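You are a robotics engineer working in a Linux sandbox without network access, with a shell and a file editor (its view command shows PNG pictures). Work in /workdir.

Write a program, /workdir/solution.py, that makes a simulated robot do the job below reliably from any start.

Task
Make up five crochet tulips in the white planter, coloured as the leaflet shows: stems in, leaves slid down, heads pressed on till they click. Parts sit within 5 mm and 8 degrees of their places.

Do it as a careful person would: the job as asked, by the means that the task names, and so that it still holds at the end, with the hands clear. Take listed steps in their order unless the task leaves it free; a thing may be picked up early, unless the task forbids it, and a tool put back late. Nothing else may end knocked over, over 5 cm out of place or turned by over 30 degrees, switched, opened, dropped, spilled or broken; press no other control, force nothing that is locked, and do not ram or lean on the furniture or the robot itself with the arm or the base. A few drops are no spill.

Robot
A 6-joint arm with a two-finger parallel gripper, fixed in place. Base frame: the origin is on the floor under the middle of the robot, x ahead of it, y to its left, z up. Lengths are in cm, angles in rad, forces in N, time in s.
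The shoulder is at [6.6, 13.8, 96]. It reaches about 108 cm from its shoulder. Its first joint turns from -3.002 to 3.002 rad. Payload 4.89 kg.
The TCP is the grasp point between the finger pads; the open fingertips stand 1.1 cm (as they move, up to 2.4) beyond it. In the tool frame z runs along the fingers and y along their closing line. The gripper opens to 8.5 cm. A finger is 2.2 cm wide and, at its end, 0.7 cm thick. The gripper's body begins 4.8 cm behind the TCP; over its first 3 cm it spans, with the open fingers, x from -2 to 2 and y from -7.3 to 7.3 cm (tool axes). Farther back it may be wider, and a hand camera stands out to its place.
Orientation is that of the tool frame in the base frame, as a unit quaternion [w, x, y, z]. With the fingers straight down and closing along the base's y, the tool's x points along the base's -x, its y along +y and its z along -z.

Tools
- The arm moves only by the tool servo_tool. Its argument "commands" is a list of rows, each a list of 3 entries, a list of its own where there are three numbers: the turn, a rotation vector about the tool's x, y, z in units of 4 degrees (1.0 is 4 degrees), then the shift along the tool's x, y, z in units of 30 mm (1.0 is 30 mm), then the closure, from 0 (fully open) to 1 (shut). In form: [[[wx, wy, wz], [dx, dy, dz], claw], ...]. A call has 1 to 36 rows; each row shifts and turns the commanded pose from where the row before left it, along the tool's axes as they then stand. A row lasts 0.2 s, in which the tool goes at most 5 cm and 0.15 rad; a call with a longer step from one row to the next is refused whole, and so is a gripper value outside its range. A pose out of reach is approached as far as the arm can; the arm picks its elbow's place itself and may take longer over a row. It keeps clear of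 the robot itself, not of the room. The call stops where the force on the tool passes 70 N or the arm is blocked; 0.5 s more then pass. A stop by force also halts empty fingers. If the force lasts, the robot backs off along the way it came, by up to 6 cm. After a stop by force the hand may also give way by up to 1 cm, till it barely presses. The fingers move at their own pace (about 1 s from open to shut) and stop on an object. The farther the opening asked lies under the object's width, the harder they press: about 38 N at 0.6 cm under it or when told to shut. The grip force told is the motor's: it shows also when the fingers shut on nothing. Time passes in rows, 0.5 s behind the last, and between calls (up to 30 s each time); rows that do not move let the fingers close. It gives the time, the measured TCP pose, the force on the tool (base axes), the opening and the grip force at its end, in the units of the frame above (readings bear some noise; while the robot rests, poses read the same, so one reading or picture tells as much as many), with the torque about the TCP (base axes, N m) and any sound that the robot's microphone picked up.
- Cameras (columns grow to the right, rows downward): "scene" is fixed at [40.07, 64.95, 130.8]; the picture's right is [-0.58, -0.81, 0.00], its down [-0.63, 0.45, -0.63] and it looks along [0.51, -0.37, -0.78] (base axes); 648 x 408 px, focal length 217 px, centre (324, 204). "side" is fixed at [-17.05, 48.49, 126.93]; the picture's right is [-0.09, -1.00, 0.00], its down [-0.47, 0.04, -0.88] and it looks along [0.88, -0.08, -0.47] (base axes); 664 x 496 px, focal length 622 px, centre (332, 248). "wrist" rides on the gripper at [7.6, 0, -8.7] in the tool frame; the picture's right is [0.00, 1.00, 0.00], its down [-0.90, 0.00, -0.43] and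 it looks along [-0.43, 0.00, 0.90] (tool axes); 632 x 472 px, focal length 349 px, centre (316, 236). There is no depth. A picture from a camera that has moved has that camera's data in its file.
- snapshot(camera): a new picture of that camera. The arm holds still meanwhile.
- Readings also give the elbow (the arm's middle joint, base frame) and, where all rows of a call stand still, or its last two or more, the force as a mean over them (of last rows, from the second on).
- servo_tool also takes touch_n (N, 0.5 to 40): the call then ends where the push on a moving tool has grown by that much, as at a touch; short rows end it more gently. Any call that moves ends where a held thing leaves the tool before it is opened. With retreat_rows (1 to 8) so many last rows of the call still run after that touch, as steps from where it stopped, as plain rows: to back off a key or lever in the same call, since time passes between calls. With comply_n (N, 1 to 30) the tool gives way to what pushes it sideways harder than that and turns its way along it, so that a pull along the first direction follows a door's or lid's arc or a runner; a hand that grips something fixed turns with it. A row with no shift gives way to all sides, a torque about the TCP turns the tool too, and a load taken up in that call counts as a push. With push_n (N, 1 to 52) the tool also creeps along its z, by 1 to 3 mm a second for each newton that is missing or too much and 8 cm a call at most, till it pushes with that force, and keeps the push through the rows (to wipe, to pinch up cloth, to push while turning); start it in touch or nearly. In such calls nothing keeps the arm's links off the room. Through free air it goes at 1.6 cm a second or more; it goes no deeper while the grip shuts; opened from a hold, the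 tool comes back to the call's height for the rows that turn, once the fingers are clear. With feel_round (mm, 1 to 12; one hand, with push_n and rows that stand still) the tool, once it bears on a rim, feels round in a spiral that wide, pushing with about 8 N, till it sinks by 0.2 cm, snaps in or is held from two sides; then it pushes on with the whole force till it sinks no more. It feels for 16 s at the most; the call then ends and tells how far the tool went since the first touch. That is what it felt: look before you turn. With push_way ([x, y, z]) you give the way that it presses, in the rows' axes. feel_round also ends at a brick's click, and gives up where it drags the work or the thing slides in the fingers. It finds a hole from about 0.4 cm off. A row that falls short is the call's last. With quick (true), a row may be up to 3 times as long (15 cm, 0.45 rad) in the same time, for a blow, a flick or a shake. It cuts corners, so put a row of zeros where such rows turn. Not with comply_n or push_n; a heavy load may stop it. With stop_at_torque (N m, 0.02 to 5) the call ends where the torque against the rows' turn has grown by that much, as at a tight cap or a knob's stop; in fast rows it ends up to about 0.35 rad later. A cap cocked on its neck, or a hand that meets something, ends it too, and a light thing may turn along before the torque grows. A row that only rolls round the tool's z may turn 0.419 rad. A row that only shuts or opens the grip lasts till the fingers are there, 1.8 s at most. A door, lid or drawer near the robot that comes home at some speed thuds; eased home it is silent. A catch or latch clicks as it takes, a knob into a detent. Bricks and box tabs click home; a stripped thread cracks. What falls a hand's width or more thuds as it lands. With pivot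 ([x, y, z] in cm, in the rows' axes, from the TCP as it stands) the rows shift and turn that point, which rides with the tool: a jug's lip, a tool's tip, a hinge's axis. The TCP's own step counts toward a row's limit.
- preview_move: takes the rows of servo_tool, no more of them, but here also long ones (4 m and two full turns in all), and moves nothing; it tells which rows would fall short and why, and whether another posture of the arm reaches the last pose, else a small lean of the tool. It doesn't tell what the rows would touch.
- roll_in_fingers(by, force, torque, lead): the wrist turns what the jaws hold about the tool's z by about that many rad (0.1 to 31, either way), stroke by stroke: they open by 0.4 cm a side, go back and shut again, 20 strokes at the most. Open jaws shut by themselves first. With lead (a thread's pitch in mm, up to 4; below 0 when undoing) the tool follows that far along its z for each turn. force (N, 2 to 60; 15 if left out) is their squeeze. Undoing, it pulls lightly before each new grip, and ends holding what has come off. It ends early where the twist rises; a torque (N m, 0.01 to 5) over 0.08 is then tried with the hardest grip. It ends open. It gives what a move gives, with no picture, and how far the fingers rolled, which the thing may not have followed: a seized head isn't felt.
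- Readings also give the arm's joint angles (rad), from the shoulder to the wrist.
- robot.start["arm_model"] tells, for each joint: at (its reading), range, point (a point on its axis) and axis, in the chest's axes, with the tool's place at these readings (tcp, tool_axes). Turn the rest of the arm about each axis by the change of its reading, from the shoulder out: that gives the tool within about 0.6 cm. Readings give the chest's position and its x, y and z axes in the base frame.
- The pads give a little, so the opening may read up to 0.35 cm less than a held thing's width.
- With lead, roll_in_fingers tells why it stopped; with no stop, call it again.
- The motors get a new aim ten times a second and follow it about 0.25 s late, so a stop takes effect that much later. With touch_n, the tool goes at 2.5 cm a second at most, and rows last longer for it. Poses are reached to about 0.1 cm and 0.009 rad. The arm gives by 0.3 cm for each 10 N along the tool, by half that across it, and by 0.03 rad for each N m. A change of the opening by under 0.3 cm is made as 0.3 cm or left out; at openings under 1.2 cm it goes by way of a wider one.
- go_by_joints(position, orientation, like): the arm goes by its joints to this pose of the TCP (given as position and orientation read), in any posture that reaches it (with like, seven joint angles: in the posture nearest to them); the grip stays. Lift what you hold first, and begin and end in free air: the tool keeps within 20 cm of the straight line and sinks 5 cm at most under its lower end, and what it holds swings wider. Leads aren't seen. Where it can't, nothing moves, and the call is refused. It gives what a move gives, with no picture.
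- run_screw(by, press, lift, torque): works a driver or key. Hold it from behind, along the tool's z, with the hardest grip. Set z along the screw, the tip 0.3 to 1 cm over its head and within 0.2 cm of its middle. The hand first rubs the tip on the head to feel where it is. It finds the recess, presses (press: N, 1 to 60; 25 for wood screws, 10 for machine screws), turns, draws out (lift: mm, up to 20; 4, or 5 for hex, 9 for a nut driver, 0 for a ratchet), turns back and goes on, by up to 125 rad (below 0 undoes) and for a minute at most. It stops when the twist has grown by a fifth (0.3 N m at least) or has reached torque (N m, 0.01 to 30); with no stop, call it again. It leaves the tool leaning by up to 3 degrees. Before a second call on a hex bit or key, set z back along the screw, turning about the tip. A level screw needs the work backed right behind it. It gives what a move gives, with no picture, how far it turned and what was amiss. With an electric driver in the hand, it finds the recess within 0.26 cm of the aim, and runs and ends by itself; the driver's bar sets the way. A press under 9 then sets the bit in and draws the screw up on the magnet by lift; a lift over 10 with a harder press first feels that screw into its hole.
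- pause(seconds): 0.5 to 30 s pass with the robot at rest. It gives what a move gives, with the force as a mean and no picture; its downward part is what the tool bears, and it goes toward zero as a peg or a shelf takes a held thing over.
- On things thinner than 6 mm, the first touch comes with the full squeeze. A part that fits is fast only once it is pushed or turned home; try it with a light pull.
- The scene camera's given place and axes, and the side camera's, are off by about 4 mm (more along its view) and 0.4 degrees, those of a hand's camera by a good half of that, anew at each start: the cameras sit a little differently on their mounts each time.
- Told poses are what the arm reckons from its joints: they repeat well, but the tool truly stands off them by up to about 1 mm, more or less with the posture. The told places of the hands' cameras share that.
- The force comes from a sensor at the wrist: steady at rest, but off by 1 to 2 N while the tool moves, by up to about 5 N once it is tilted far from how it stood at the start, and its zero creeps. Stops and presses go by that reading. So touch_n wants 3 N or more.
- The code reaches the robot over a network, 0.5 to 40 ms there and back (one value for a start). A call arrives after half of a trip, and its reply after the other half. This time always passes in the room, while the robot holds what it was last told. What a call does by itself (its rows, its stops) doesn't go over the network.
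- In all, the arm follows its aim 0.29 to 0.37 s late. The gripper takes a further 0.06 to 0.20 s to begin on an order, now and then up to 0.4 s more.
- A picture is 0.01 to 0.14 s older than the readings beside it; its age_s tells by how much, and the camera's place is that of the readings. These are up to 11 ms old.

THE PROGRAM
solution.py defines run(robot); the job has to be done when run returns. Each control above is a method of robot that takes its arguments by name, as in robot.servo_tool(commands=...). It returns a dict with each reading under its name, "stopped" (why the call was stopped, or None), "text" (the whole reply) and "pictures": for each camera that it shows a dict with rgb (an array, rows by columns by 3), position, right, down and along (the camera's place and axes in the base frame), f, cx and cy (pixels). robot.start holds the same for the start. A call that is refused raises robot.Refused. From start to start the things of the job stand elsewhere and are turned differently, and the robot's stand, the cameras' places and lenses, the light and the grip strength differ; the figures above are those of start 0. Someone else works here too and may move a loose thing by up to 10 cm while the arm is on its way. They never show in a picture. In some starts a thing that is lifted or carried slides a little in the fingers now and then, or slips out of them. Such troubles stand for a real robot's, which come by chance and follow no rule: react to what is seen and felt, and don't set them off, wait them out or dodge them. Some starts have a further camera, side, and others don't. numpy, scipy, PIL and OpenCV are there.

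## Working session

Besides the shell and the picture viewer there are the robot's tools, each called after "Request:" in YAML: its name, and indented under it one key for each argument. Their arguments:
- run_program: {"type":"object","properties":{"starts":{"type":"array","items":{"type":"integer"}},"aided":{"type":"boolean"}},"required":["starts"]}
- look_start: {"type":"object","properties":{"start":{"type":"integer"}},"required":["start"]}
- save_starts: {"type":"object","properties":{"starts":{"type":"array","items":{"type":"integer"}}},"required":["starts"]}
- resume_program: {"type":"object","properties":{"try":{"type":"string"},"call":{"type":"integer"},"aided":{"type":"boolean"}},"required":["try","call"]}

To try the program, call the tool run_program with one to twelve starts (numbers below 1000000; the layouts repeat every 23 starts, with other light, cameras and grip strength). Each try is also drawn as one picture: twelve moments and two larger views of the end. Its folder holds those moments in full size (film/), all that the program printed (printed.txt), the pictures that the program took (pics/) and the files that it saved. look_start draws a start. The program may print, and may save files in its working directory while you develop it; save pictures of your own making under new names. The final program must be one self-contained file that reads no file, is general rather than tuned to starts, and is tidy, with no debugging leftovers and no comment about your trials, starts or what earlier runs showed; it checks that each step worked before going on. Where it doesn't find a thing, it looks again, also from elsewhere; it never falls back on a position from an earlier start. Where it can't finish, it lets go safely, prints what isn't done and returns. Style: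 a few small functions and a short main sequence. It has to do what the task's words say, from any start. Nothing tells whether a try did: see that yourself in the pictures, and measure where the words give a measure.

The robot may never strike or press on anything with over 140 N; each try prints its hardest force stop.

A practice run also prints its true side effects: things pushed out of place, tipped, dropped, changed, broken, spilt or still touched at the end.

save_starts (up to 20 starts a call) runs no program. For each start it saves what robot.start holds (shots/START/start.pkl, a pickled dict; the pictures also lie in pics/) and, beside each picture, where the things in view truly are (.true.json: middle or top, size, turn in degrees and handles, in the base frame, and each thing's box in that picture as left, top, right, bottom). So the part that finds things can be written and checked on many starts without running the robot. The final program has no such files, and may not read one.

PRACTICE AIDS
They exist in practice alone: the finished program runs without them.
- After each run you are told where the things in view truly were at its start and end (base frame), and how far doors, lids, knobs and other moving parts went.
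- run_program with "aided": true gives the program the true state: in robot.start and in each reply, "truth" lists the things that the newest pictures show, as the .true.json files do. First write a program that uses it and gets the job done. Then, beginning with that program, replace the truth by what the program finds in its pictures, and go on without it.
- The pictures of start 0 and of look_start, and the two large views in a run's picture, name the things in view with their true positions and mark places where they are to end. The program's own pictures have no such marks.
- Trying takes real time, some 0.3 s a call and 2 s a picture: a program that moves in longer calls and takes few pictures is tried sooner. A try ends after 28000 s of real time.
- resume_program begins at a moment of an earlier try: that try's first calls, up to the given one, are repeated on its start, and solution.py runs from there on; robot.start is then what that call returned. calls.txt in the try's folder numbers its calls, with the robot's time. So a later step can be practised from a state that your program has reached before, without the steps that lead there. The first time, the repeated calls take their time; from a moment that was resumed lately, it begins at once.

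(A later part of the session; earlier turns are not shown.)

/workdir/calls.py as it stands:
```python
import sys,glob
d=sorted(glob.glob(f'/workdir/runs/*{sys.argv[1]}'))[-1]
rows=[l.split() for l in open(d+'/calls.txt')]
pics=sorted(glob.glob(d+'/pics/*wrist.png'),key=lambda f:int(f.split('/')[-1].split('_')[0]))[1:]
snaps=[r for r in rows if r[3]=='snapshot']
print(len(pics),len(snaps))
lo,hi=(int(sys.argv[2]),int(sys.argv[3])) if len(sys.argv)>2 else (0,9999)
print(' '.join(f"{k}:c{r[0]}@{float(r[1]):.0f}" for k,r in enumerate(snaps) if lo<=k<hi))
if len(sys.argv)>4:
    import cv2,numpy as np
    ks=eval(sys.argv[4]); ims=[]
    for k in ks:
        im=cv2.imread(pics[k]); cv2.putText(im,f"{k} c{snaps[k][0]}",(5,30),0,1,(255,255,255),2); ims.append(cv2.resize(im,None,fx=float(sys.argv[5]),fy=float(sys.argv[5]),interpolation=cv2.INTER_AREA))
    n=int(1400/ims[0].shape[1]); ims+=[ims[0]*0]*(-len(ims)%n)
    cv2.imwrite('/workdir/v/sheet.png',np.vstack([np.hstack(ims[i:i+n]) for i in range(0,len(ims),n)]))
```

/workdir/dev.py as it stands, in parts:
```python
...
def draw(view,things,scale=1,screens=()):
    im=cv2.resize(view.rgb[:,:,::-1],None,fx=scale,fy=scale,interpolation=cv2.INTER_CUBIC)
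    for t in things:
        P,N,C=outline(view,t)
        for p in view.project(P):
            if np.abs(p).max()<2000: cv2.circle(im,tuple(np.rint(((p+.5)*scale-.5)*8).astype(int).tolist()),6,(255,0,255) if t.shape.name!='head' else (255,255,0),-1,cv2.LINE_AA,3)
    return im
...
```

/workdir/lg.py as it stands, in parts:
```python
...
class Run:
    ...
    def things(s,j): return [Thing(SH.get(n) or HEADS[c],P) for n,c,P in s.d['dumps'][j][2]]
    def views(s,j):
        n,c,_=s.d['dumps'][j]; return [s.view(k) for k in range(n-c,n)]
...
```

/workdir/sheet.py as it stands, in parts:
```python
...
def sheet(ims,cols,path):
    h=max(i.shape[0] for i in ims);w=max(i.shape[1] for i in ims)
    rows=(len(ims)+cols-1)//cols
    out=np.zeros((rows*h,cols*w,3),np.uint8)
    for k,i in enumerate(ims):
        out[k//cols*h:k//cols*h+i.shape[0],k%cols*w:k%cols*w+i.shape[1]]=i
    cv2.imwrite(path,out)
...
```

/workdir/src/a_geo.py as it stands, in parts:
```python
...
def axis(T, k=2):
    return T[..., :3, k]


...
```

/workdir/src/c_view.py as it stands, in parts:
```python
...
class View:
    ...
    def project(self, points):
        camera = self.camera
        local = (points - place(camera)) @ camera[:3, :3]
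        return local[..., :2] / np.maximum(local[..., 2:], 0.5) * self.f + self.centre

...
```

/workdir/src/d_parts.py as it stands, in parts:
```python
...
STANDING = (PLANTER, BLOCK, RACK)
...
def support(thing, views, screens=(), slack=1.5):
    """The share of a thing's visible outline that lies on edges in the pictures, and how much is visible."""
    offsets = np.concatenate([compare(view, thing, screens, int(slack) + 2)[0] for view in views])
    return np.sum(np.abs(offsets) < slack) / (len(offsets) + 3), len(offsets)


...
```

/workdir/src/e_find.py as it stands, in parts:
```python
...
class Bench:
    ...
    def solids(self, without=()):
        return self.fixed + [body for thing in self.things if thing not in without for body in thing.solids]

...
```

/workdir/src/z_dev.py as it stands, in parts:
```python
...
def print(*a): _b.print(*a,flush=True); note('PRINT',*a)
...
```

Request:
run_program:
  starts: [300,301,302,304]

```text
start 300: the program ran to its end; ended at 1152 s after 528 calls; force stops 0; side effects: tu leaf1 is still touched; picture: runs/035_start300/film.png
truly, at the start (base frame, cm): white planter middle [69.5, -60.5, 76.7], turned -90.0 degrees; tulip stem middle [65.6, -32.8, 81.5], turned 177.0 degrees; leaf pair middle [55.4, -62.2, 79.5], turned 2.0 degrees; tulip stem middle [65.3, -38.0, 81.5], turned 177.0 degrees; leaf pair middle [61.9, -71.0, 76.1], turned -51.0 degrees; tulip stem middle [70.8, -33.1, 81.5], turned 177.0 degrees; leaf pair middle [57.8, -84.1, 79.5], turned -74.0 degrees; tulip stem middle [70.5, -38.3, 81.5], turned 177.0 degrees; leaf pair middle [51.0, -83.3, 78.1], turned 140.0 degrees; tulip stem middle [75.8, -36.0, 81.5], turned 177.0 degrees; leaf pair middle [67.3, -83.4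, 78.1], turned 56.0 degrees; pink tulip head middle [53.3, -26.8, 75.8], turned 163.0 degrees; yellow tulip head middle [62.6, -25.2, 75.8], turned 115.0 degrees; red tulip head middle [77.3, -58.1, 75.8], turned 7.0 degrees; yellow tulip head middle [56.6, -47.1, 77.2], turned 154.0 degrees; pink tulip head middle [51.4, -35.5, 75.8], turned 126.0 degrees
truly, at the end (base frame, cm): white planter middle [69.5, -60.5, 76.7], turned -90.0 degrees; tulip stem middle [69.6, -50.1, 82.7], turned -13.0 degrees; leaf pair middle [69.5, -70.8, 83.3], turned -1.0 degrees; tulip stem middle [69.5, -70.7, 82.7], turned 139.0 degrees; leaf pair middle [60.1, -58.5, 92.2], turned 157.0 degrees; tulip stem middle [69.5, -60.6, 82.7], turned -103.0 degrees; leaf pair middle [69.5, -60.6, 83.3], turned 0.0 degrees; tulip stem middle [69.5, -65.9, 82.7], turned 148.0 degrees; leaf pair middle [69.5, -65.8, 83.3], turned 179.0 degrees; tulip stem middle [69.6, -55.4, 82.7], turned -157.0 degrees; leaf pair middle [76.2, -62.2, 75.2], turned -150.0 degrees; pink tulip head middle [53.3, -26.8, 75.8], turned 163.0 degrees; yellow tulip head middle [62.6, -25.2, 75.8], turned 115.0 degrees; red tulip head middle [73.5, -24.9, 75.8], turned -54.0 degrees; yellow tulip head middle [56.6, -47.1, 77.2], turned 154.0 degrees; pink tulip head middle [51.4, -35.5, 75.8], turned 126.0 degrees
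Looking again: the part has shifted in the fingers
Looking again: the stem has not stayed where it was put
Looking again: a stem is not where it was
Looking again: the part has slipped out of the fingers
Looking again: the arm was held up
Looking again: there is no place to put the part down
Looking again: there is no place to put the part down
Looking again: there is no place to put the part down
Not done: the leaf of tulip 1, the leaf of tulip 2, the head of tulip 3, the head of tulip 2, the head of tulip 4, the head of tulip 1, the head of tulip 5

start 301: the program ran to its end; ended at 1600 s after 691 calls; force stops 0; side effects: none; picture: runs/035_start301/film.png
truly, at the start (base frame, cm): white planter middle [49.5, -70.5, 76.7], turned -90.0 degrees; tulip stem middle [48.6, -46.2, 81.5], turned 178.0 degrees; leaf pair middle [34.6, -97.8, 78.1], turned 72.0 degrees; tulip stem middle [48.5, -51.4, 81.5], turned 178.0 degrees; leaf pair middle [57.5, -67.7, 78.1], turned 71.0 degrees; tulip stem middle [53.8, -46.3, 81.5], turned 178.0 degrees; leaf pair middle [37.4, -84.8, 79.5], turned 3.0 degrees; tulip stem middle [53.7, -51.5, 81.5], turned 178.0 degrees; leaf pair middle [41.8, -75.5, 78.1], turned 107.0 degrees; tulip stem middle [59.0, -49.1, 81.5], turned 178.0 degrees; leaf pair middle [51.7, -88.0, 78.1], turned -1.0 degrees; pink tulip head middle [31.1, -48.0, 75.8], turned 138.0 degrees; yellow tulip head middle [38.3, -61.9, 77.2], turned 11.0 degrees; red tulip head middle [34.7, -37.4, 75.8], turned -153.0 degrees; yellow tulip head middle [31.8, -56.6, 75.9], turned 178.0 degrees; pink tulip head middle [43.3, -39.8, 75.8], turned -21.0 degrees
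truly, at the end (base frame, cm): white planter middle [49.5, -70.5, 76.7], turned -90.0 degrees; tulip stem middle [49.5, -65.2, 82.7], turned 105.0 degrees; leaf pair middle [50.3, -70.1, 80.4], turned -12.0 degrees; tulip stem middle [49.5, -60.1, 82.7], turned -145.0 degrees; leaf pair middle [49.4, -65.2, 83.3], turned 1.0 degrees; tulip stem middle [49.5, -75.7, 82.7], turned 105.0 degrees; leaf pair middle [49.6, -80.9, 83.3], turned -1.0 degrees; tulip stem middle [49.6, -80.9, 82.7], turned 108.0 degrees; leaf pair middle [49.5, -75.7, 83.3], turned 6.0 degrees; tulip stem middle [49.6, -70.4, 82.7], turned 123.0 degrees; leaf pair middle [49.7, -70.4, 83.4], turned -4.0 degrees; pink tulip head middle [31.1, -48.0, 75.8], turned 138.0 degrees; yellow tulip head middle [38.3, -61.9, 77.2], turned 11.0 degrees; red tulip head middle [34.7, -37.4, 75.8], turned -153.0 degrees; yellow tulip head middle [31.8, -56.6, 75.9], turned 178.0 degrees; pink tulip head middle [43.3, -39.8, 75.8], turned -21.0 degrees
Looking again: the part has slipped out of the fingers
Looking again: the part has slipped out of the fingers
Looking again: a leaf is not where it was
Looking again: a leaf is missing
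Looking again: a leaf is missing
Looking again: a leaf is missing
Looking again: a leaf is missing
Not done: the leaf of tulip 1, the head of tulip 3, the head of tulip 2, the head of tulip 4, the head of tulip 1, the head of tulip 5

start 302: the program ran to its end; ended at 1076 s after 530 calls; force stops 0; side effects: none; picture: runs/035_start302/film.png
truly, at the start (base frame, cm): white planter middle [58.9, -62.8, 76.7], turned -90.0 degrees; tulip stem middle [57.6, -35.6, 81.5], turned 174.0 degrees; leaf pair middle [44.9, -62.7, 79.5], turned 13.0 degrees; tulip stem middle [57.0, -40.8, 81.5], turned 174.0 degrees; leaf pair middle [45.5, -72.5, 79.5], turned -143.0 degrees; tulip stem middle [62.8, -36.2, 81.5], turned 174.0 degrees; leaf pair middle [58.9, -82.8, 78.1], turned 98.0 degrees; tulip stem middle [62.2, -41.4, 81.5], turned 174.0 degrees; leaf pair middle [46.7, -80.6, 79.5], turned 76.0 degrees; tulip stem middle [67.6, -39.3, 81.5], turned 174.0 degrees; leaf pair middle [50.8, -86.7, 78.1], turned -164.0 degrees; pink tulip head middle [47.2, -36.5, 77.1], turned -90.0 degrees; yellow tulip head middle [47.2, -27.8, 75.8], turned 59.0 degrees; red tulip head middle [52.7, -27.9, 75.8], turned 94.0 degrees; yellow tulip head middle [67.8, -57.3, 75.8], turned 125.0 degrees; pink tulip head middle [42.4, -49.6, 75.8], turned 135.0 degrees
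truly, at the end (base frame, cm): white planter middle [58.9, -62.8, 76.7], turned -90.0 degrees; tulip stem middle [58.9, -57.6, 82.7], turned 171.0 degrees; leaf pair middle [58.8, -67.9, 83.3], turned 179.0 degrees; tulip stem middle [58.9, -52.5, 82.7], turned -165.0 degrees; leaf pair middle [58.9, -57.6, 83.3], turned 179.0 degrees; tulip stem middle [58.9, -62.8, 82.7], turned -163.0 degrees; leaf pair middle [58.8, -52.5, 83.3], turned 0.0 degrees; tulip stem middle [58.9, -73.2, 82.7], turned 128.0 degrees; leaf pair middle [58.8, -73.2, 83.3], turned 2.0 degrees; tulip stem middle [58.8, -68.0, 82.7], turned -161.0 degrees; leaf pair middle [58.9, -62.7, 83.3], turned 179.0 degrees; pink tulip head middle [58.9, -73.2, 91.1], turned -174.0 degrees; yellow tulip head middle [58.8, -68.0, 91.1], turned -151.0 degrees; red tulip head middle [58.9, -62.8, 91.1], turned 155.0 degrees; yellow tulip head middle [58.9, -57.6, 91.1], turned 147.0 degrees; pink tulip head middle [58.8, -52.4, 91.1], turned 89.0 degrees
Looking again: the part has slipped out of the fingers
Looking again: the part has slipped out of the fingers
Looking again: the part has slipped out of the fingers

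start 304: the program ran to its end; ended at 1010 s after 527 calls; force stops 0; side effects: none; picture: runs/035_start304/film.png
truly, at the start (base frame, cm): white planter middle [63.9, -70.2, 76.7], turned -66.0 degrees; tulip stem middle [59.4, -46.5, 81.5], turned -176.0 degrees; leaf pair middle [47.6, -75.0, 79.5], turned -8.0 degrees; tulip stem middle [59.8, -51.6, 81.5], turned -176.0 degrees; leaf pair middle [40.3, -78.5, 76.0], turned 171.0 degrees; tulip stem middle [64.6, -46.1, 81.5], turned -176.0 degrees; leaf pair middle [47.0, -88.2, 79.5], turned -9.0 degrees; tulip stem middle [65.0, -51.3, 81.5], turned -176.0 degrees; leaf pair middle [42.1, -97.0, 79.5], turned -28.0 degrees; tulip stem middle [70.0, -48.3, 81.5], turned -176.0 degrees; leaf pair middle [58.2, -91.9, 78.1], turned 120.0 degrees; pink tulip head middle [57.1, -35.1, 75.8], turned -171.0 degrees; yellow tulip head middle [48.3, -32.8, 75.8], turned 126.0 degrees; red tulip head middle [43.1, -33.8, 75.8], turned 17.0 degrees; yellow tulip head middle [42.9, -51.1, 75.8], turned -134.0 degrees; pink tulip head middle [42.8, -59.5, 75.8], turned -34.0 degrees
truly, at the end (base frame, cm): white planter middle [63.9, -70.2, 76.7], turned -67.0 degrees; tulip stem middle [59.7, -60.6, 82.7], turned 158.0 degrees; leaf pair middle [68.1, -79.7, 83.3], turned 23.0 degrees; tulip stem middle [68.0, -79.7, 82.7], turned 63.0 degrees; leaf pair middle [63.9, -70.2, 83.3], turned -156.0 degrees; tulip stem middle [63.9, -70.2, 82.7], turned 136.0 degrees; leaf pair middle [59.7, -60.6, 83.3], turned 22.0 degrees; tulip stem middle [65.9, -75.0, 82.7], turned 129.0 degrees; leaf pair middle [65.9, -74.9, 83.3], turned 22.0 degrees; tulip stem middle [61.8, -65.4, 82.7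], turned 157.0 degrees; leaf pair middle [61.8, -65.4, 83.3], turned -158.0 degrees; pink tulip head middle [59.7, -60.6, 91.1], turned 135.0 degrees; yellow tulip head middle [65.9, -75.0, 91.1], turned 21.0 degrees; red tulip head middle [63.9, -70.2, 91.1], turned 159.0 degrees; yellow tulip head middle [61.8, -65.4, 91.1], turned 152.0 degrees; pink tulip head middle [68.1, -79.7, 91.1], turned 107.0 degrees
Looking again: the part has slipped out of the fingers
```

```bash
cd /workdir; for s in 300 301 302 304; do echo == $s; grep -E "PLACE|SHIFT|PRINT|MEND|STOPPED|inway|slid|STUDY|DROP" runs/035_start$s/notes.txt | cut -c1-150; done
```

```text
== 300
STUDY pic 12 19 things; weakest [0.69 0.82 0.82]
SHIFT head [ 77.33 -58.12  75.78] to [ 72.17 -23.    77.24] 1.27 5 plain 0 0.0
SHIFT leaf [ 67.27 -83.45  75.35] to [ 80.31 -23.86  81.08] 1.23 3 plain 0 0.0
PLACE stem 4 grip 14 [0.43 0.31 0.12] t 136.7
PLACE stem 3 grip 13 [0.34 0.28 0.06] t 176.6
DROP stem [ 65.72 -32.66  78.01]
  slid [-2.3   0.02 -1.51] [ -1.39 -39.19  -0.09] 0.21
  slid [ 4.07  1.2  -4.66] [-8.95 -4.17 -2.95] 0.39
PRINT Looking again: the part has shifted in the fingers
STUDY pic 35 18 things; weakest [0.75 0.76 0.77]
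PRINT Looking again: the stem has not stayed where it was put
STUDY pic 47 19 things; weakest [0.73 0.74 0.8 ]
PLACE stem 3 grip 14 [0.44 0.31 0.12] t 331.1
PLACE stem 2 grip 13 [0.34 0.29 0.06] t 373.1
PRINT Looking again: a stem is not where it was
STUDY pic 62 19 things; weakest [0.77 0.8  0.83]
PLACE stem 2 grip 0 [0.4  0.32 0.06] t 426.4
PLACE stem 1 grip 12 [0.27 0.27 0.  ] t 466.8
PLACE stem 0 grip 54 [2.19 0.44 1.  ] t 500.6
PLACE leaf 4 grip 41 [0.45 1.41 0.08] t 545.6
PLACE leaf 3 grip 41 [0.46 0.86 0.08] t 587.8
PLACE leaf 2 grip 41 [0.48 0.88 0.08] t 628.3
DROP leaf [ 72.37 -59.51  95.26]
PRINT Looking again: the part has slipped out of the fingers
STUDY pic 93 19 things; weakest [0.19 0.25 0.58]
PLACE leaf 2 grip 20 [0.53 0.99 0.08] t 695.1
SHIFT leaf [ 59.71 -69.36  75.26] to [ 83.06 -24.63  82.48] 5.9 1 pinch 0 0.4
  slid [ 0.14 -2.   -1.57] [-42.41  90.39  21.25] 0.39
STOPPED clock: 777.2 | position: [85.0, -23.68, 84.76] | orientation: [0.166, 0.775, 0.452, -0.409] | wrist_force: [-0.6, -1.0, 0.5] | moment: [0.07, 
PRINT Looking again: the arm was held up
STUDY pic 109 18 things; weakest [0.17 0.22 0.3 ]
PRINT Looking again: there is no place to put the part down
STUDY pic 119 18 things; weakest [0.18 0.24 0.29]
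PRINT Looking again: there is no place to put the part down
STUDY pic 129 18 things; weakest [0.19 0.21 0.28]
PRINT Looking again: there is no place to put the part down
STUDY pic 139 18 things; weakest [0.21 0.21 0.3 ]
STUDY pic 149 18 things; weakest [0.16 0.23 0.28]
STUDY pic 159 18 things; weakest [0.18 0.23 0.28]
PRINT Not done: the leaf of tulip 1, the leaf of tulip 2, the head of tulip 3, the head of tulip 2, the head of tulip 4, the head of tulip 1, the head
== 301
STUDY pic 11 19 things; weakest [0.73 0.81 0.83]
SHIFT leaf [ 51.73 -87.98  75.33] to [ 52.14 -37.68  80.04] 1.97 66 plain 0 0.0
PLACE stem 4 grip 13 [0.34 0.28 0.06] t 114.2
PLACE stem 3 grip 13 [0.34 0.28 0.06] t 156.0
PLACE stem 2 grip 12 [0.27 0.27 0.  ] t 194.8
DROP stem [ 49.53 -70.47  80.19]
PRINT Looking again: the part has slipped out of the fingers
STUDY pic 35 19 things; weakest [0.65 0.82 0.83]
PLACE stem 1 grip 12 [0.28 0.27 0.  ] t 269.1
PLACE stem 0 grip 12 [0.27 0.28 0.  ] t 312.0
PLACE leaf 4 grip 41 [0.45 0.82 0.08] t 346.5
PLACE leaf 3 grip 1 [0.42 0.88 0.08] t 554.1
DROP leaf [ 35.68 -96.23  78.99]
PRINT Looking again: the part has slipped out of the fingers
STUDY pic 62 19 things; weakest [0.51 0.54 0.55]
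PLACE leaf 3 grip 1 [0.53 0.88 0.08] t 630.7
PLACE leaf 2 grip 41 [0.46 0.97 0.08] t 685.7
PLACE leaf 1 grip 1 [0.67 1.03 0.08] t 733.8
PRINT Looking again: a leaf is not where it was
STUDY pic 81 18 things; weakest [0.22 0.27 0.51]
STUDY pic 91 18 things; weakest [0.22 0.39 0.49]
STUDY pic 91 18 things; weakest [0.22 0.34 0.51]
STUDY pic 101 18 things; weakest [0.31 0.34 0.5 ]
STUDY pic 101 18 things; weakest [0.25 0.35 0.53]
PLACE leaf 1 grip 1 [0.75 1.03 0.08] t 908.8
PRINT Looking again: a leaf is missing
STUDY pic 115 18 things; weakest [0.22 0.34 0.48]
STUDY pic 125 18 things; weakest [0.26 0.4  0.51]
STUDY pic 125 18 things; weakest [0.24 0.38 0.5 ]
STUDY pic 135 18 things; weakest [0.3  0.34 0.47]
STUDY pic 135 18 things; weakest [0.27 0.37 0.49]
PRINT Looking again: a leaf is missing
STUDY pic 145 18 things; weakest [0.23 0.34 0.5 ]
STUDY pic 155 18 things; weakest [0.18 0.36 0.48]
STUDY pic 155 18 things; weakest [0.21 0.35 0.51]
STUDY pic 165 18 things; weakest [0.3  0.34 0.46]
STUDY pic 165 18 things; weakest [0.24 0.35 0.5 ]
PRINT Looking again: a leaf is missing
STUDY pic 175 18 things; weakest [0.21 0.31 0.47]
STUDY pic 185 18 things; weakest [0.22 0.4  0.53]
STUDY pic 185 18 things; weakest [0.22 0.35 0.51]
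STUDY pic 195 18 things; weakest [0.29 0.35 0.47]
STUDY pic 195 18 things; weakest [0.25 0.36 0.5 ]
PRINT Looking again: a leaf is missing
PRINT Not done: the leaf of tulip 1, the head of tulip 3, the head of tulip 2, the head of tulip 4, the head of tulip 1, the head of tulip 5
== 302
STUDY pic 11 19 things; weakest [0.81 0.82 0.84]
PLACE stem 4 grip 13 [0.34 0.28 0.06] t 58.5
PLACE stem 3 grip 12 [0.27 0.3  0.  ] t 107.4
DROP stem [ 58.84 -68.02  80.15]
PRINT Looking again: the part has slipped out of the fingers
STUDY pic 28 19 things; weakest [0.44 0.82 0.83]
PLACE stem 2 grip 12 [0.27 0.27 0.  ] t 184.0
PLACE stem 1 grip 12 [0.27 0.27 0.  ] t 226.9
PLACE stem 0 grip 12 [0.27 0.27 0.  ] t 265.5
PLACE leaf 4 grip 3 [0.48 1.08 0.12] t 299.9
PLACE leaf 3 grip 1 [0.45 1.19 0.08] t 354.0
PLACE leaf 2 grip 41 [0.45 0.9  0.08] t 412.5
PLACE leaf 1 grip 41 [0.45 1.06 0.08] t 467.2
  slid [ 0.71 -0.07  1.78] [-0.94  2.67 -2.21] 0.82
PLACE leaf 0 grip 5 [1.1  1.14 0.16] t 507.5
DROP leaf [ 59.07 -82.05  89.66]
PRINT Looking again: the part has slipped out of the fingers
STUDY pic 67 19 things; weakest [0.28 0.38 0.47]
SHIFT leaf [ 61.14 -81.95  74.97] to [ 69.78 -26.49  77.82] 4.76 27 pinch 0 0.4
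PLACE leaf 0 grip 52 [1.32 1.04 0.58] t 627.8
PLACE head 2 grip 7 [0.76 0.52 0.09] t 669.7
PLACE head 3 grip 11 [0.69 0.64 0.13] t 709.1
SHIFT head [ 67.77 -57.19  75.68] to [ 78.32 -32.44  77.21] 2.06 5 plain 0 0.0
PLACE head 1 grip 9 [0.46 0.48 0.07] t 787.1
DROP head [ 80.83 -32.52  79.29]
PRINT Looking again: the part has slipped out of the fingers
STUDY pic 96 19 things; weakest [0.1  0.24 0.47]
PLACE head 1 grip 9 [0.64 0.48 0.07] t 857.8
PLACE head 4 grip 9 [0.65 1.   0.07] t 910.3
SHIFT head [ 42.34 -49.65  75.71] to [ 60.74 -26.42  77.16] 2.39 3 plain 0 0.0
PLACE head 0 grip 7 [0.43 0.53 0.09] t 996.6
STUDY pic 121 19 things; weakest [0.17 0.4  0.45]
== 304
STUDY pic 12 18 things; weakest [0.82 0.82 0.85]
STUDY pic 22 18 things; weakest [0.78 0.81 0.84]
STUDY pic 32 18 things; weakest [0.84 0.85 0.88]
STUDY pic 32 19 things; weakest [0.76 0.83 0.85]
PLACE stem 4 grip 1 [0.43 0.4  0.12] t 194.3
PLACE stem 3 grip 14 [0.43 0.31 0.12] t 267.6
DROP stem [ 64.78 -53.95  78.94]
  slid [-0.74 -0.05  1.52] [0.57 3.05 0.6 ] 0.76
PLACE stem 2 grip 13 [0.34 0.28 0.06] t 306.9
PLACE stem 1 grip 12 [0.27 0.3  0.  ] t 342.3
PLACE stem 0 grip 12 [0.27 0.27 0.  ] t 373.9
PLACE leaf 4 grip 43 [0.52 1.47 0.12] t 407.1
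PLACE leaf 3 grip 41 [0.45 1.34 0.08] t 448.0
DROP leaf [ 58.8  -79.67  87.86]
PRINT Looking again: the part has slipped out of the fingers
STUDY pic 67 19 things; weakest [0.05 0.56 0.67]
PLACE leaf 3 grip 41 [0.51 1.34 0.08] t 523.9
PLACE leaf 2 grip 20 [0.68 1.29 0.08] t 575.1
PLACE leaf 1 grip 57 [1.46 1.69 1.  ] t 615.5
MEND leaf 1 37 5.313005136463241 t 659.0
MEND leaf 1 18 5.748435295361354 t 674.7
PLACE leaf 0 grip 59 [1.46 2.01 1.  ] t 692.3
MEND leaf 0 37 5.262031010537692 t 730.4
PLACE head 2 grip 9 [0.73 0.43 0.07] t 746.4
PLACE head 3 grip 23 [1.55 1.21 0.53] t 785.7
PLACE head 1 grip 7 [2.6  0.57 0.09] t 840.0
PLACE head 4 grip 23 [1.11 1.39 0.53] t 880.2
PLACE head 0 grip 7 [0.94 0.5  0.09] t 918.9
DROP head [ 59.21 -61.1   91.27]
  slid [1.43 0.07 0.28] [-1.72  0.38  6.4 ] 0.93
STUDY pic 121 19 things; weakest [0.03 0.21 0.28]
```

View /workdir/runs/035_start301/film.png

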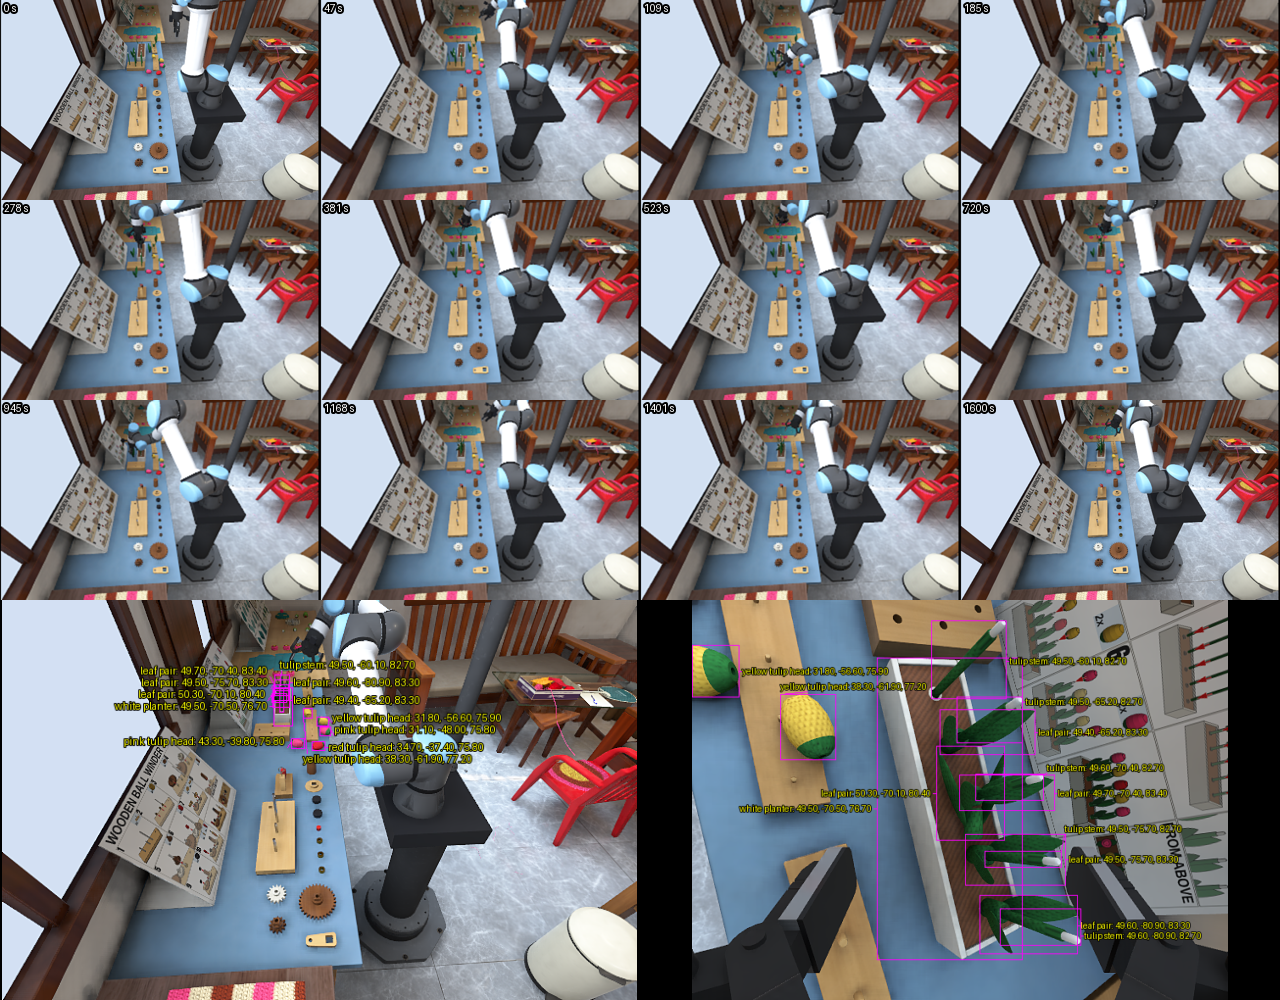

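```bash
cd /workdir; awk '/PLACE leaf 4/{p=1} p{print} /leaf is missing/{exit}' runs/035_start301/notes.txt | cut -c1-150 | grep -v "row stem" | head -170
```

```text
PLACE leaf 4 grip 41 [0.45 0.82 0.08] t 346.5
 look leaf [ 37.43 -84.74  76.72] [ 0.04 -0.04 -0.01] [ 0.88 88.  ]
 grasp 0.08 27.8 [-0.01 -0.06 -0.04] [0.0, 1.4, 1.0]
 load [-0.03  0.    0.06] [-1.24 -0.66  0.41] [  0.98 225.  ]
 mouth [-0.02  0.    0.06] [ 0.82 57.  ]
 peck [0. 0.] [ 0.07  0.1  -1.28] [0.0, 1.0, 2.5] 
 peck [-0.04  0.04] [-0.08  0.   -1.31] [-0.1, 1.3, 1.9] 
 peck [ 0.01 -0.08] [-0.04 -0.09 -1.31] [0.0, 0.8, 2.1] 
 peck [0.06 0.08] [ 0.07  0.02 -1.32] [-0.3, 0.6, 1.9] 
 peck [-0.12 -0.02] [-0.21 -0.05 -1.29] [0.1, 0.8, 2.2] 
 peck [ 0.11 -0.07] [ 0.12  0.   -1.32] [0.0, 1.0, 1.9] 
 peck [-0.04  0.14] [ 0.04  0.13 -1.3 ] [-0.1, 1.2, 2.1] 
 peck [-0.07 -0.14] [-0.1  -0.2  -1.31] [0.2, 1.4, 2.3] 
 peck [0.16 0.06] [ 0.17  0.07 -1.29] [-0.2, 0.8, 1.1] 
 peck [-0.17  0.07] [-0.19  0.09 -1.29] [0.1, 0.9, 2.3] 
 peck [ 0.08 -0.17] [ 0.04 -0.15 -1.31] [0.0, 0.9, 1.6] 
 peck [0.06 0.19] [ 0.06  0.2  -1.29] [0.3, 0.9, 2.2] 
 peck [-0.18 -0.1 ] [-0.17 -0.09 -1.29] [-0.1, 1.2, 2.0] 
 peck [ 0.21 -0.05] [ 0.26 -0.04 -1.3 ] [0.0, 0.8, 2.5] 
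 peck [-0.13  0.18] [-0.1   0.14 -1.3 ] [-0.2, 1.1, 1.9] 
 peck [-0.03 -0.23] [-0.06 -0.24 -1.29] [0.1, 0.9, 2.0] 
 peck [0.18 0.15] [ 0.13  0.12 -1.3 ] [0.1, 0.7, 2.2] 
 peck [-0.25  0.01] [-0.26 -0.01 -1.29] [0.3, 0.8, 2.3] 
 load [-0.01  0.    0.01] [-0.11 -0.08 -0.05] [  0.98 226.  ]
 mouth [-0.16  0.04  0.01] [ 0.82 57.  ]
 peck [0. 0.] [ 0.01  0.05 -1.25] [-0.1, 0.8, 2.1] 
 peck [-0.06  0.06] [-0.01  0.05 -1.26] [0.3, 1.2, 1.7] 
 peck [ 0.01 -0.12] [ 0.05 -0.1  -1.24] [0.4, 0.6, 2.7] 
 peck [0.09 0.12] [ 0.02  0.12 -1.23] [-0.1, 0.8, 2.3] 
 peck [-0.17 -0.03] [-0.18 -0.05 -1.25] [0.2, 0.6, 2.1] 
 peck [ 0.16 -0.1 ] [ 0.17 -0.06 -1.27] [-0.4, 1.2, 1.9] 
 peck [-0.05  0.2 ] [ 0.01  0.16 -1.25] [0.2, 0.5, 2.2] 
 peck [-0.1 -0.2] [-0.09 -0.21 -1.26] [-0.4, 1.2, 2.3] 
 peck [0.22 0.08] [ 0.23  0.12 -1.24] [-0.2, 1.2, 2.9] 
 peck [-0.23  0.1 ] [-0.29  0.11 -1.24] [0.1, 1.2, 2.1] 
 peck [ 0.11 -0.24] [ 0.12 -0.22 -1.27] [0.1, 1.0, 1.8] 
 peck [0.08 0.27] [ 0.1   0.19 -1.26] [-0.4, 0.9, 2.6] 
 peck [-0.25 -0.15] [-0.26 -0.18 -1.23] [-0.1, 1.1, 2.2] 
 peck [ 0.3  -0.06] [ 0.28 -0.07 -1.25] [0.0, 0.9, 2.5] 
 peck [-0.18  0.26] [-0.21  0.27 -1.23] [0.3, 0.8, 1.9] 
 peck [-0.04 -0.32] [-0.08 -0.28 -1.28] [-0.1, 1.2, 2.7] 
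 peck [0.26 0.22] [ 0.26  0.27 -1.25] [0.1, 0.9, 2.4] 
 peck [-0.35  0.01] [-0.36  0.03 -1.24] [-0.2, 1.2, 2.2] 
 load [-0. -0. -0.] [-0.02  0.   -0.02] [  0.97 226.  ]
 mouth [-0.34  0.22  0.01] [ 0.81 56.  ]
 peck [0. 0.] [ 0.08  0.   -1.22] [0.0, 0.8, 2.0] 
 peck [-0.08  0.07] [-0.08  0.13 -1.23] [0.0, 1.0, 1.9] 
 peck [ 0.01 -0.15] [ 0.02 -0.14 -2.31] [-0.9, 0.6, 0.8] 
 home [-0.   -0.05 -0.16] [-0.9, 1.3, 4.2] 
 left [ 0.07 -0.05 -0.01] [ 0.12 -0.53  0.9 ] [ 0.86 88.  ]
PLACE leaf 3 grip 1 [0.42 0.88 0.08] t 554.1
 look leaf [ 34.6  -97.79  75.33] [-0.01  0.01 -0.  ] [ 0.88 54.  ]
 grasp 0.21 29.5 [-0.04 -0.07  0.  ] [-0.2, 0.8, 1.3]
DROP leaf [ 35.68 -96.23  78.99]
PRINT Looking again: the part has slipped out of the fingers
  row leaf [10.44  0.08  5.17] [ 0.04  0.02 -1.53] 0.95 0.0
STUDY pic 62 19 things; weakest [0.51 0.54 0.55]
PLACE leaf 3 grip 1 [0.53 0.88 0.08] t 630.7
 look leaf [ 41.82 -75.52  75.3 ] [ 0.02 -0.02 -0.  ] [ 0.86 56.  ]
 grasp 0.21 29.4 [-0.   -0.03  0.01] [0.1, 0.7, 1.4]
 load [-0.04  0.05  0.08] [ 1.21  0.04 -0.99] [  0.89 139.  ]
 mouth [0.04 0.01 0.  ] [ 0.75 37.  ]
 peck [0. 0.] [-0.06  0.02 -2.1 ] [-0.8, 0.1, 0.4] 
 home [-0.01  0.1  -0.2 ] [0.2, 0.1, 2.2] 
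 left [-0.06  0.11 -0.04] [-0.16  0.74  1.55] [ 0.76 56.  ]
PLACE leaf 2 grip 41 [0.46 0.97 0.08] t 685.7
 look leaf [ 53.47 -35.27  75.33] [ 0.01  0.01 -0.01] [ 0.88 88.  ]
 grasp 0.08 28.5 [-0.18  0.03  0.02] [0.1, 0.7, 1.8]
 load [ 0.07 -0.01  0.01] [-0.91 -0.79  0.61] [  0.92 224.  ]
 mouth [-0.02  0.08  0.  ] [ 0.66 59.  ]
 peck [0. 0.] [ 0.02  0.09 -2.09] [0.2, 0.5, 2.8] 
 stuck [0.02 0.19 8.23] [-0.2, 0.5, 1.0]
 home [-0.06 -0.07  0.21] [0.3, 0.1, 1.7] 
 left [0.1  0.07 0.06] [-0.74 -1.1   0.05] [ 0.56 83.  ]
PLACE leaf 1 grip 1 [0.67 1.03 0.08] t 733.8
PRINT Looking again: a leaf is not where it was
  row leaf [10.43  0.08  5.18] [ 0.06 -0.03 -0.11] 0.95 0.0
  row leaf [ 5.23 -0.06  5.19] [0.05 0.06 4.16] 0.84 0.0
  row leaf [-0.04  0.13  5.21] [-0.84  0.76 -3.79] 0.73 0.0
STUDY pic 81 18 things; weakest [0.22 0.27 0.51]
  row leaf [10.44  0.07  5.21] [-0.07  0.03 -0.07] 0.95 0.0
  row leaf [ 5.23 -0.05  5.2 ] [ 0.08  0.01 -0.23] 0.91 0.0
  row leaf [-0.06  0.14  5.2 ] [-0.55  0.69 -0.11] 0.73 0.0
STUDY pic 91 18 things; weakest [0.22 0.39 0.49]
  row leaf [10.44  0.08  5.19] [-0.03 -0.    0.04] 0.95 0.0
  row leaf [ 5.23 -0.05  5.2 ] [0.06 0.01 0.14] 0.88 0.0
  row leaf [-0.05  0.14  5.2 ] [-0.69  0.74  0.05] 0.73 0.0
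STUDY pic 91 18 things; weakest [0.22 0.34 0.51]
  row leaf [10.43  0.07  5.21] [-0.02 -0.06 -0.05] 0.92 0.0
  row leaf [ 5.22 -0.06  5.2 ] [ 0.09 -0.01  0.18] 0.87 0.0
  row leaf [-0.05  0.13  5.23] [-0.77  0.69  0.07] 0.71 0.0
STUDY pic 101 18 things; weakest [0.31 0.34 0.5 ]
  row leaf [10.44  0.08  5.2 ] [-0.02 -0.02  0.02] 0.95 0.0
  row leaf [ 5.23 -0.06  5.2 ] [ 0.06  0.01 -0.13] 0.88 0.0
  row leaf [-0.05  0.14  5.21] [-0.7   0.69 -0.04] 0.73 0.0
STUDY pic 101 18 things; weakest [0.25 0.35 0.53]
PLACE leaf 1 grip 1 [0.75 1.03 0.08] t 908.8
 look leaf [ 57.53 -67.68  75.33] [0.01 0.   0.  ] [ 0.88 56.  ]
 grasp 0.21 30.0 [-0.02 -0.04 -0.14] [-0.6, 1.0, 1.4]
 load [0.02 0.08 0.2 ] [ 1.26 -0.12 -1.47] [  0.91 138.  ]
 mouth [ 0.04  0.04 -0.01] [ 0.72 37.  ]
 peck [0. 0.] [ 0.1   0.07 -1.31] [-0.6, 0.3, 1.0] 
 peck [-0.04  0.04] [-0.1  -0.01 -1.32] [-0.3, 0.2, 0.9] 
 peck [ 0.01 -0.08] [ 0.01 -0.03 -2.19] [-0.3, 0.1, 0.5] 
 home [ 0.01  0.11 -0.16] [0.1, -0.5, 3.5] 
 left [-0.05  0.07 -0.04] [0.06 0.79 0.37] [ 0.79 55.  ]
PRINT Looking again: a leaf is missing
```

```bash
cd /workdir; cat lg.py; awk '/SHIFT leaf \[ 59/{p=1} p{print} /no place/{exit}' runs/035_start300/notes.txt | cut -c1-200 | grep -v "row "; export OMP_NUM_THREADS=1 OPENBLAS_NUM_THREADS=1; python calls.py 035_start300 94 102 "[97,98,99,100]" 1
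```

```text
from dev import *
from PIL import Image
SH={'block':BLOCK,'rack':RACK,'planter':PLANTER,'stem':STEM,'leaf':LEAF}
class Run:
    def __init__(s,name):
        s.dir=sorted(glob.glob(f'/workdir/runs/*{name}'))[-1]; s.d=pickle.load(open(s.dir+'/log.pkl','rb')); s.lens=Lens(); s.lens.mount=s.d['mount']; s.lens.cast=s.d['cast']
        s.files=sorted(glob.glob(s.dir+'/pics/*wrist.png'),key=lambda f:int(f.split('/')[-1].split('_')[0])); s.files=s.files[len(s.files)-len(s.d['log']):]
    def view(s,k):
        p,r,l=s.d['log'][k]; return View(dict(p,rgb=np.array(Image.open(s.files[k]).convert('RGB'))),s.lens,r['finger_gap'])
    def load(s,k):
        l=s.d['log'][k][2]; return l and Thing(SH.get(l[0]) or HEADS[l[1]],l[2])
    def things(s,j): return [Thing(SH.get(n) or HEADS[c],P) for n,c,P in s.d['dumps'][j][2]]
    def views(s,j):
        n,c,_=s.d['dumps'][j]; return [s.view(k) for k in range(n-c,n)]
    def at(s,t): return int(np.argmin([abs(r['clock']-t) for _,r,_ in s.d['log']]))
SHIFT leaf [ 59.71 -69.36  75.26] to [ 83.06 -24.63  82.48] 5.9 1 pinch 0 0.4
 look leaf [ 59.71 -69.36  75.26] [-0.01  0.03  0.  ] [ 0.96 71.  ]
 grasp 0.07 31.7 [-0.09  0.06  0.02] [3.2, 0.8, 5.7]
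 load [-0.09  0.13  0.18] [ 0.09 -5.92 -4.32] [ 0.09 92.  ]
  slid [ 0.14 -2.   -1.57] [-42.41  90.39  21.25] 0.39
STOPPED clock: 777.2 | position: [85.0, -23.68, 84.76] | orientation: [0.166, 0.775, 0.452, -0.409] | wrist_force: [-0.6, -1.0, 0.5] | moment: [0.07, -0.09, -0.06] | finger_gap: 0.04 | grasp_force: 31
PRINT Looking again: the arm was held up
STUDY pic 109 18 things; weakest [0.17 0.22 0.3 ]
PRINT Looking again: there is no place to put the part down
160 160
94:c355@721 95:c358@724 96:c368@744 97:c370@754 98:c379@774 99:c384@788 100:c388@800 101:c392@811
```

View /workdir/v/sheet.png

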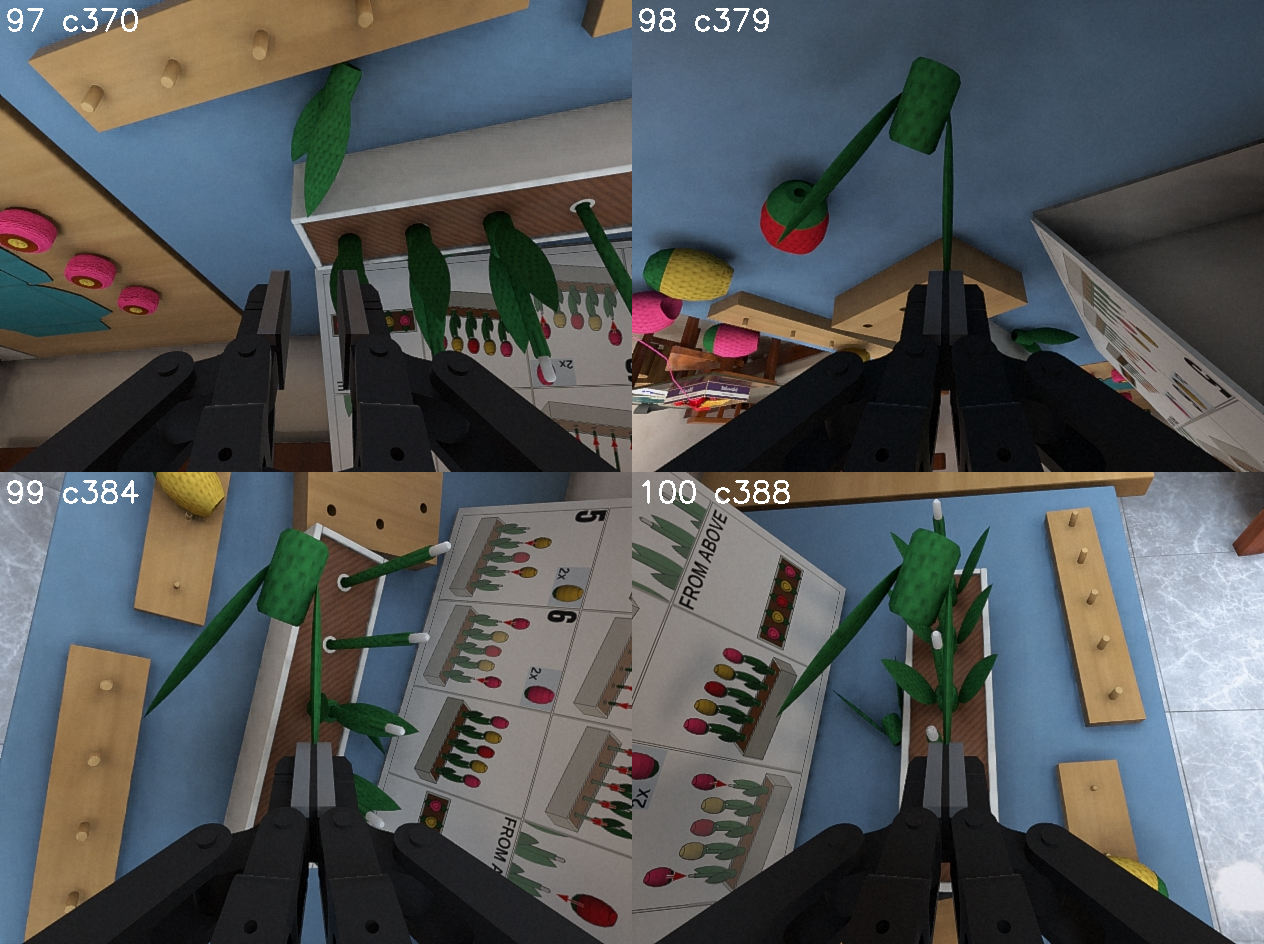

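```bash
cd /workdir; export OMP_NUM_THREADS=1 OPENBLAS_NUM_THREADS=1; cat > pk.py <<'EOF'
import glob,re,collections,sys
S=collections.defaultdict(list)
for f in sorted(glob.glob('runs/*/notes.txt')):
    if int(f[5:8])<int(sys.argv[1]): continue
    k=None
    for l in open(f):
        if l.startswith('PLACE'): k=l.split()[1]; S[k].append([0,f[5:-10],l.split()[2]])
        if l.startswith(' peck') and k: S[k][-1][0]+=1
for k,v in S.items():
    print(k,len(v),sorted(collections.Counter(x[0] for x in v).items())); print('   ',[x for x in v if x[0]>9])
EOF
python pk.py 18; awk '/PLACE stem 4/{p=1} p{print} /PLACE stem 3/{exit}' runs/035_start304/notes.txt | cut -c1-150; cat > t18.py <<'EOF'
from lg import *
R=Run('035_start304')
A=R.things(0); B=R.things(3)
for b in B:
    if not any(a.shape is b.shape and np.linalg.norm(a.middle-b.middle)<1 for a in A): print(b.shape.name,b.middle,axis(b.pose)); th=b
V=R.views(0); ims=[]
for v in V:
    u=v.project(th.middle).astype(int); im=draw(v,[th],2); im=np.pad(im,((300,300),(300,300),(0,0))); u=np.clip(u,0,[632,472])*2+300
    ims.append(im[u[1]-140:u[1]+140,u[0]-140:u[0]+140]); print(np.round(support(th,[v],[t.solids[0] for t in B if t.shape in STANDING]),2))
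sheet(ims,5,'v/sheet.png')
EOF
python t18.py
```

```text
stem 226 [(0, 12), (1, 167), (2, 19), (3, 16), (4, 2), (5, 4), (6, 3), (7, 2), (19, 1)]
    [[19, '020_start80', '2']]
leaf 222 [(0, 12), (1, 150), (2, 14), (3, 31), (4, 4), (5, 4), (6, 5), (12, 1), (39, 1)]
    [[12, '034_start309', '0'], [39, '035_start301', '4']]
head 207 [(0, 8), (1, 167), (2, 16), (4, 3), (5, 6), (7, 1), (8, 1), (10, 2), (13, 1), (15, 1), (19, 1)]
    [[13, '018_start21', '4'], [19, '019_start25', '4'], [15, '019_start5', '4'], [10, '019_start8', '3'], [10, '020_start81', '0']]
PLACE stem 4 grip 1 [0.43 0.4  0.12] t 194.3
 look stem [ 59.79 -51.58  82.33] [0.07 0.12 0.01] [ 0.92 58.  ]
 grasp 0.8 35.5 [-0.    0.01  0.  ] [1.0, 0.5, 0.5]
 load [ 0.05 -0.02 -0.12] [-0.5  -0.57  0.33] [  0.85 114.  ]
 mouth [-0.   -0.06  0.01] [ 0.91 29.  ]
 peck [0. 0.] [0.04 0.02 0.  ] [-0.7, -0.3, 0.2] 
 peck [-0.09  0.08] [-0.13  0.06 -0.02] [-0.4, -0.2, -0.1] 
 peck [ 0.01 -0.17] [ 0.01 -0.18 -0.37] [-0.6, 0.2, -0.8] 
 peck [0.13 0.16] [ 0.06  0.19 -0.02] [-0.1, -0.1, -0.2] 
 peck [-0.24 -0.04] [-0.22 -0.12 -0.02] [0.5, -0.1, 0.2] 
 peck [ 0.23 -0.14] [ 0.21 -0.15 -1.5 ] [-0.3, 0.0, -0.6] 
 home [-0.05 -0.02  0.09] [0.3, 0.0, 0.2] 
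 left [-0.03 -0.15  0.06] [ 0.38  0.28 -7.8 ] [ 0.84 54.  ]
PLACE stem 3 grip 14 [0.43 0.31 0.12] t 267.6
leaf [ 42.08 -96.96  76.68] [0. 0. 1.]
[0. 0.]
[0. 0.]
[0. 0.]
[0. 0.]
[0. 0.]
[0. 0.]
[0. 1.]
[ 0.42 21.  ]
[ 0.77 23.  ]
[ 0.5 11. ]
```

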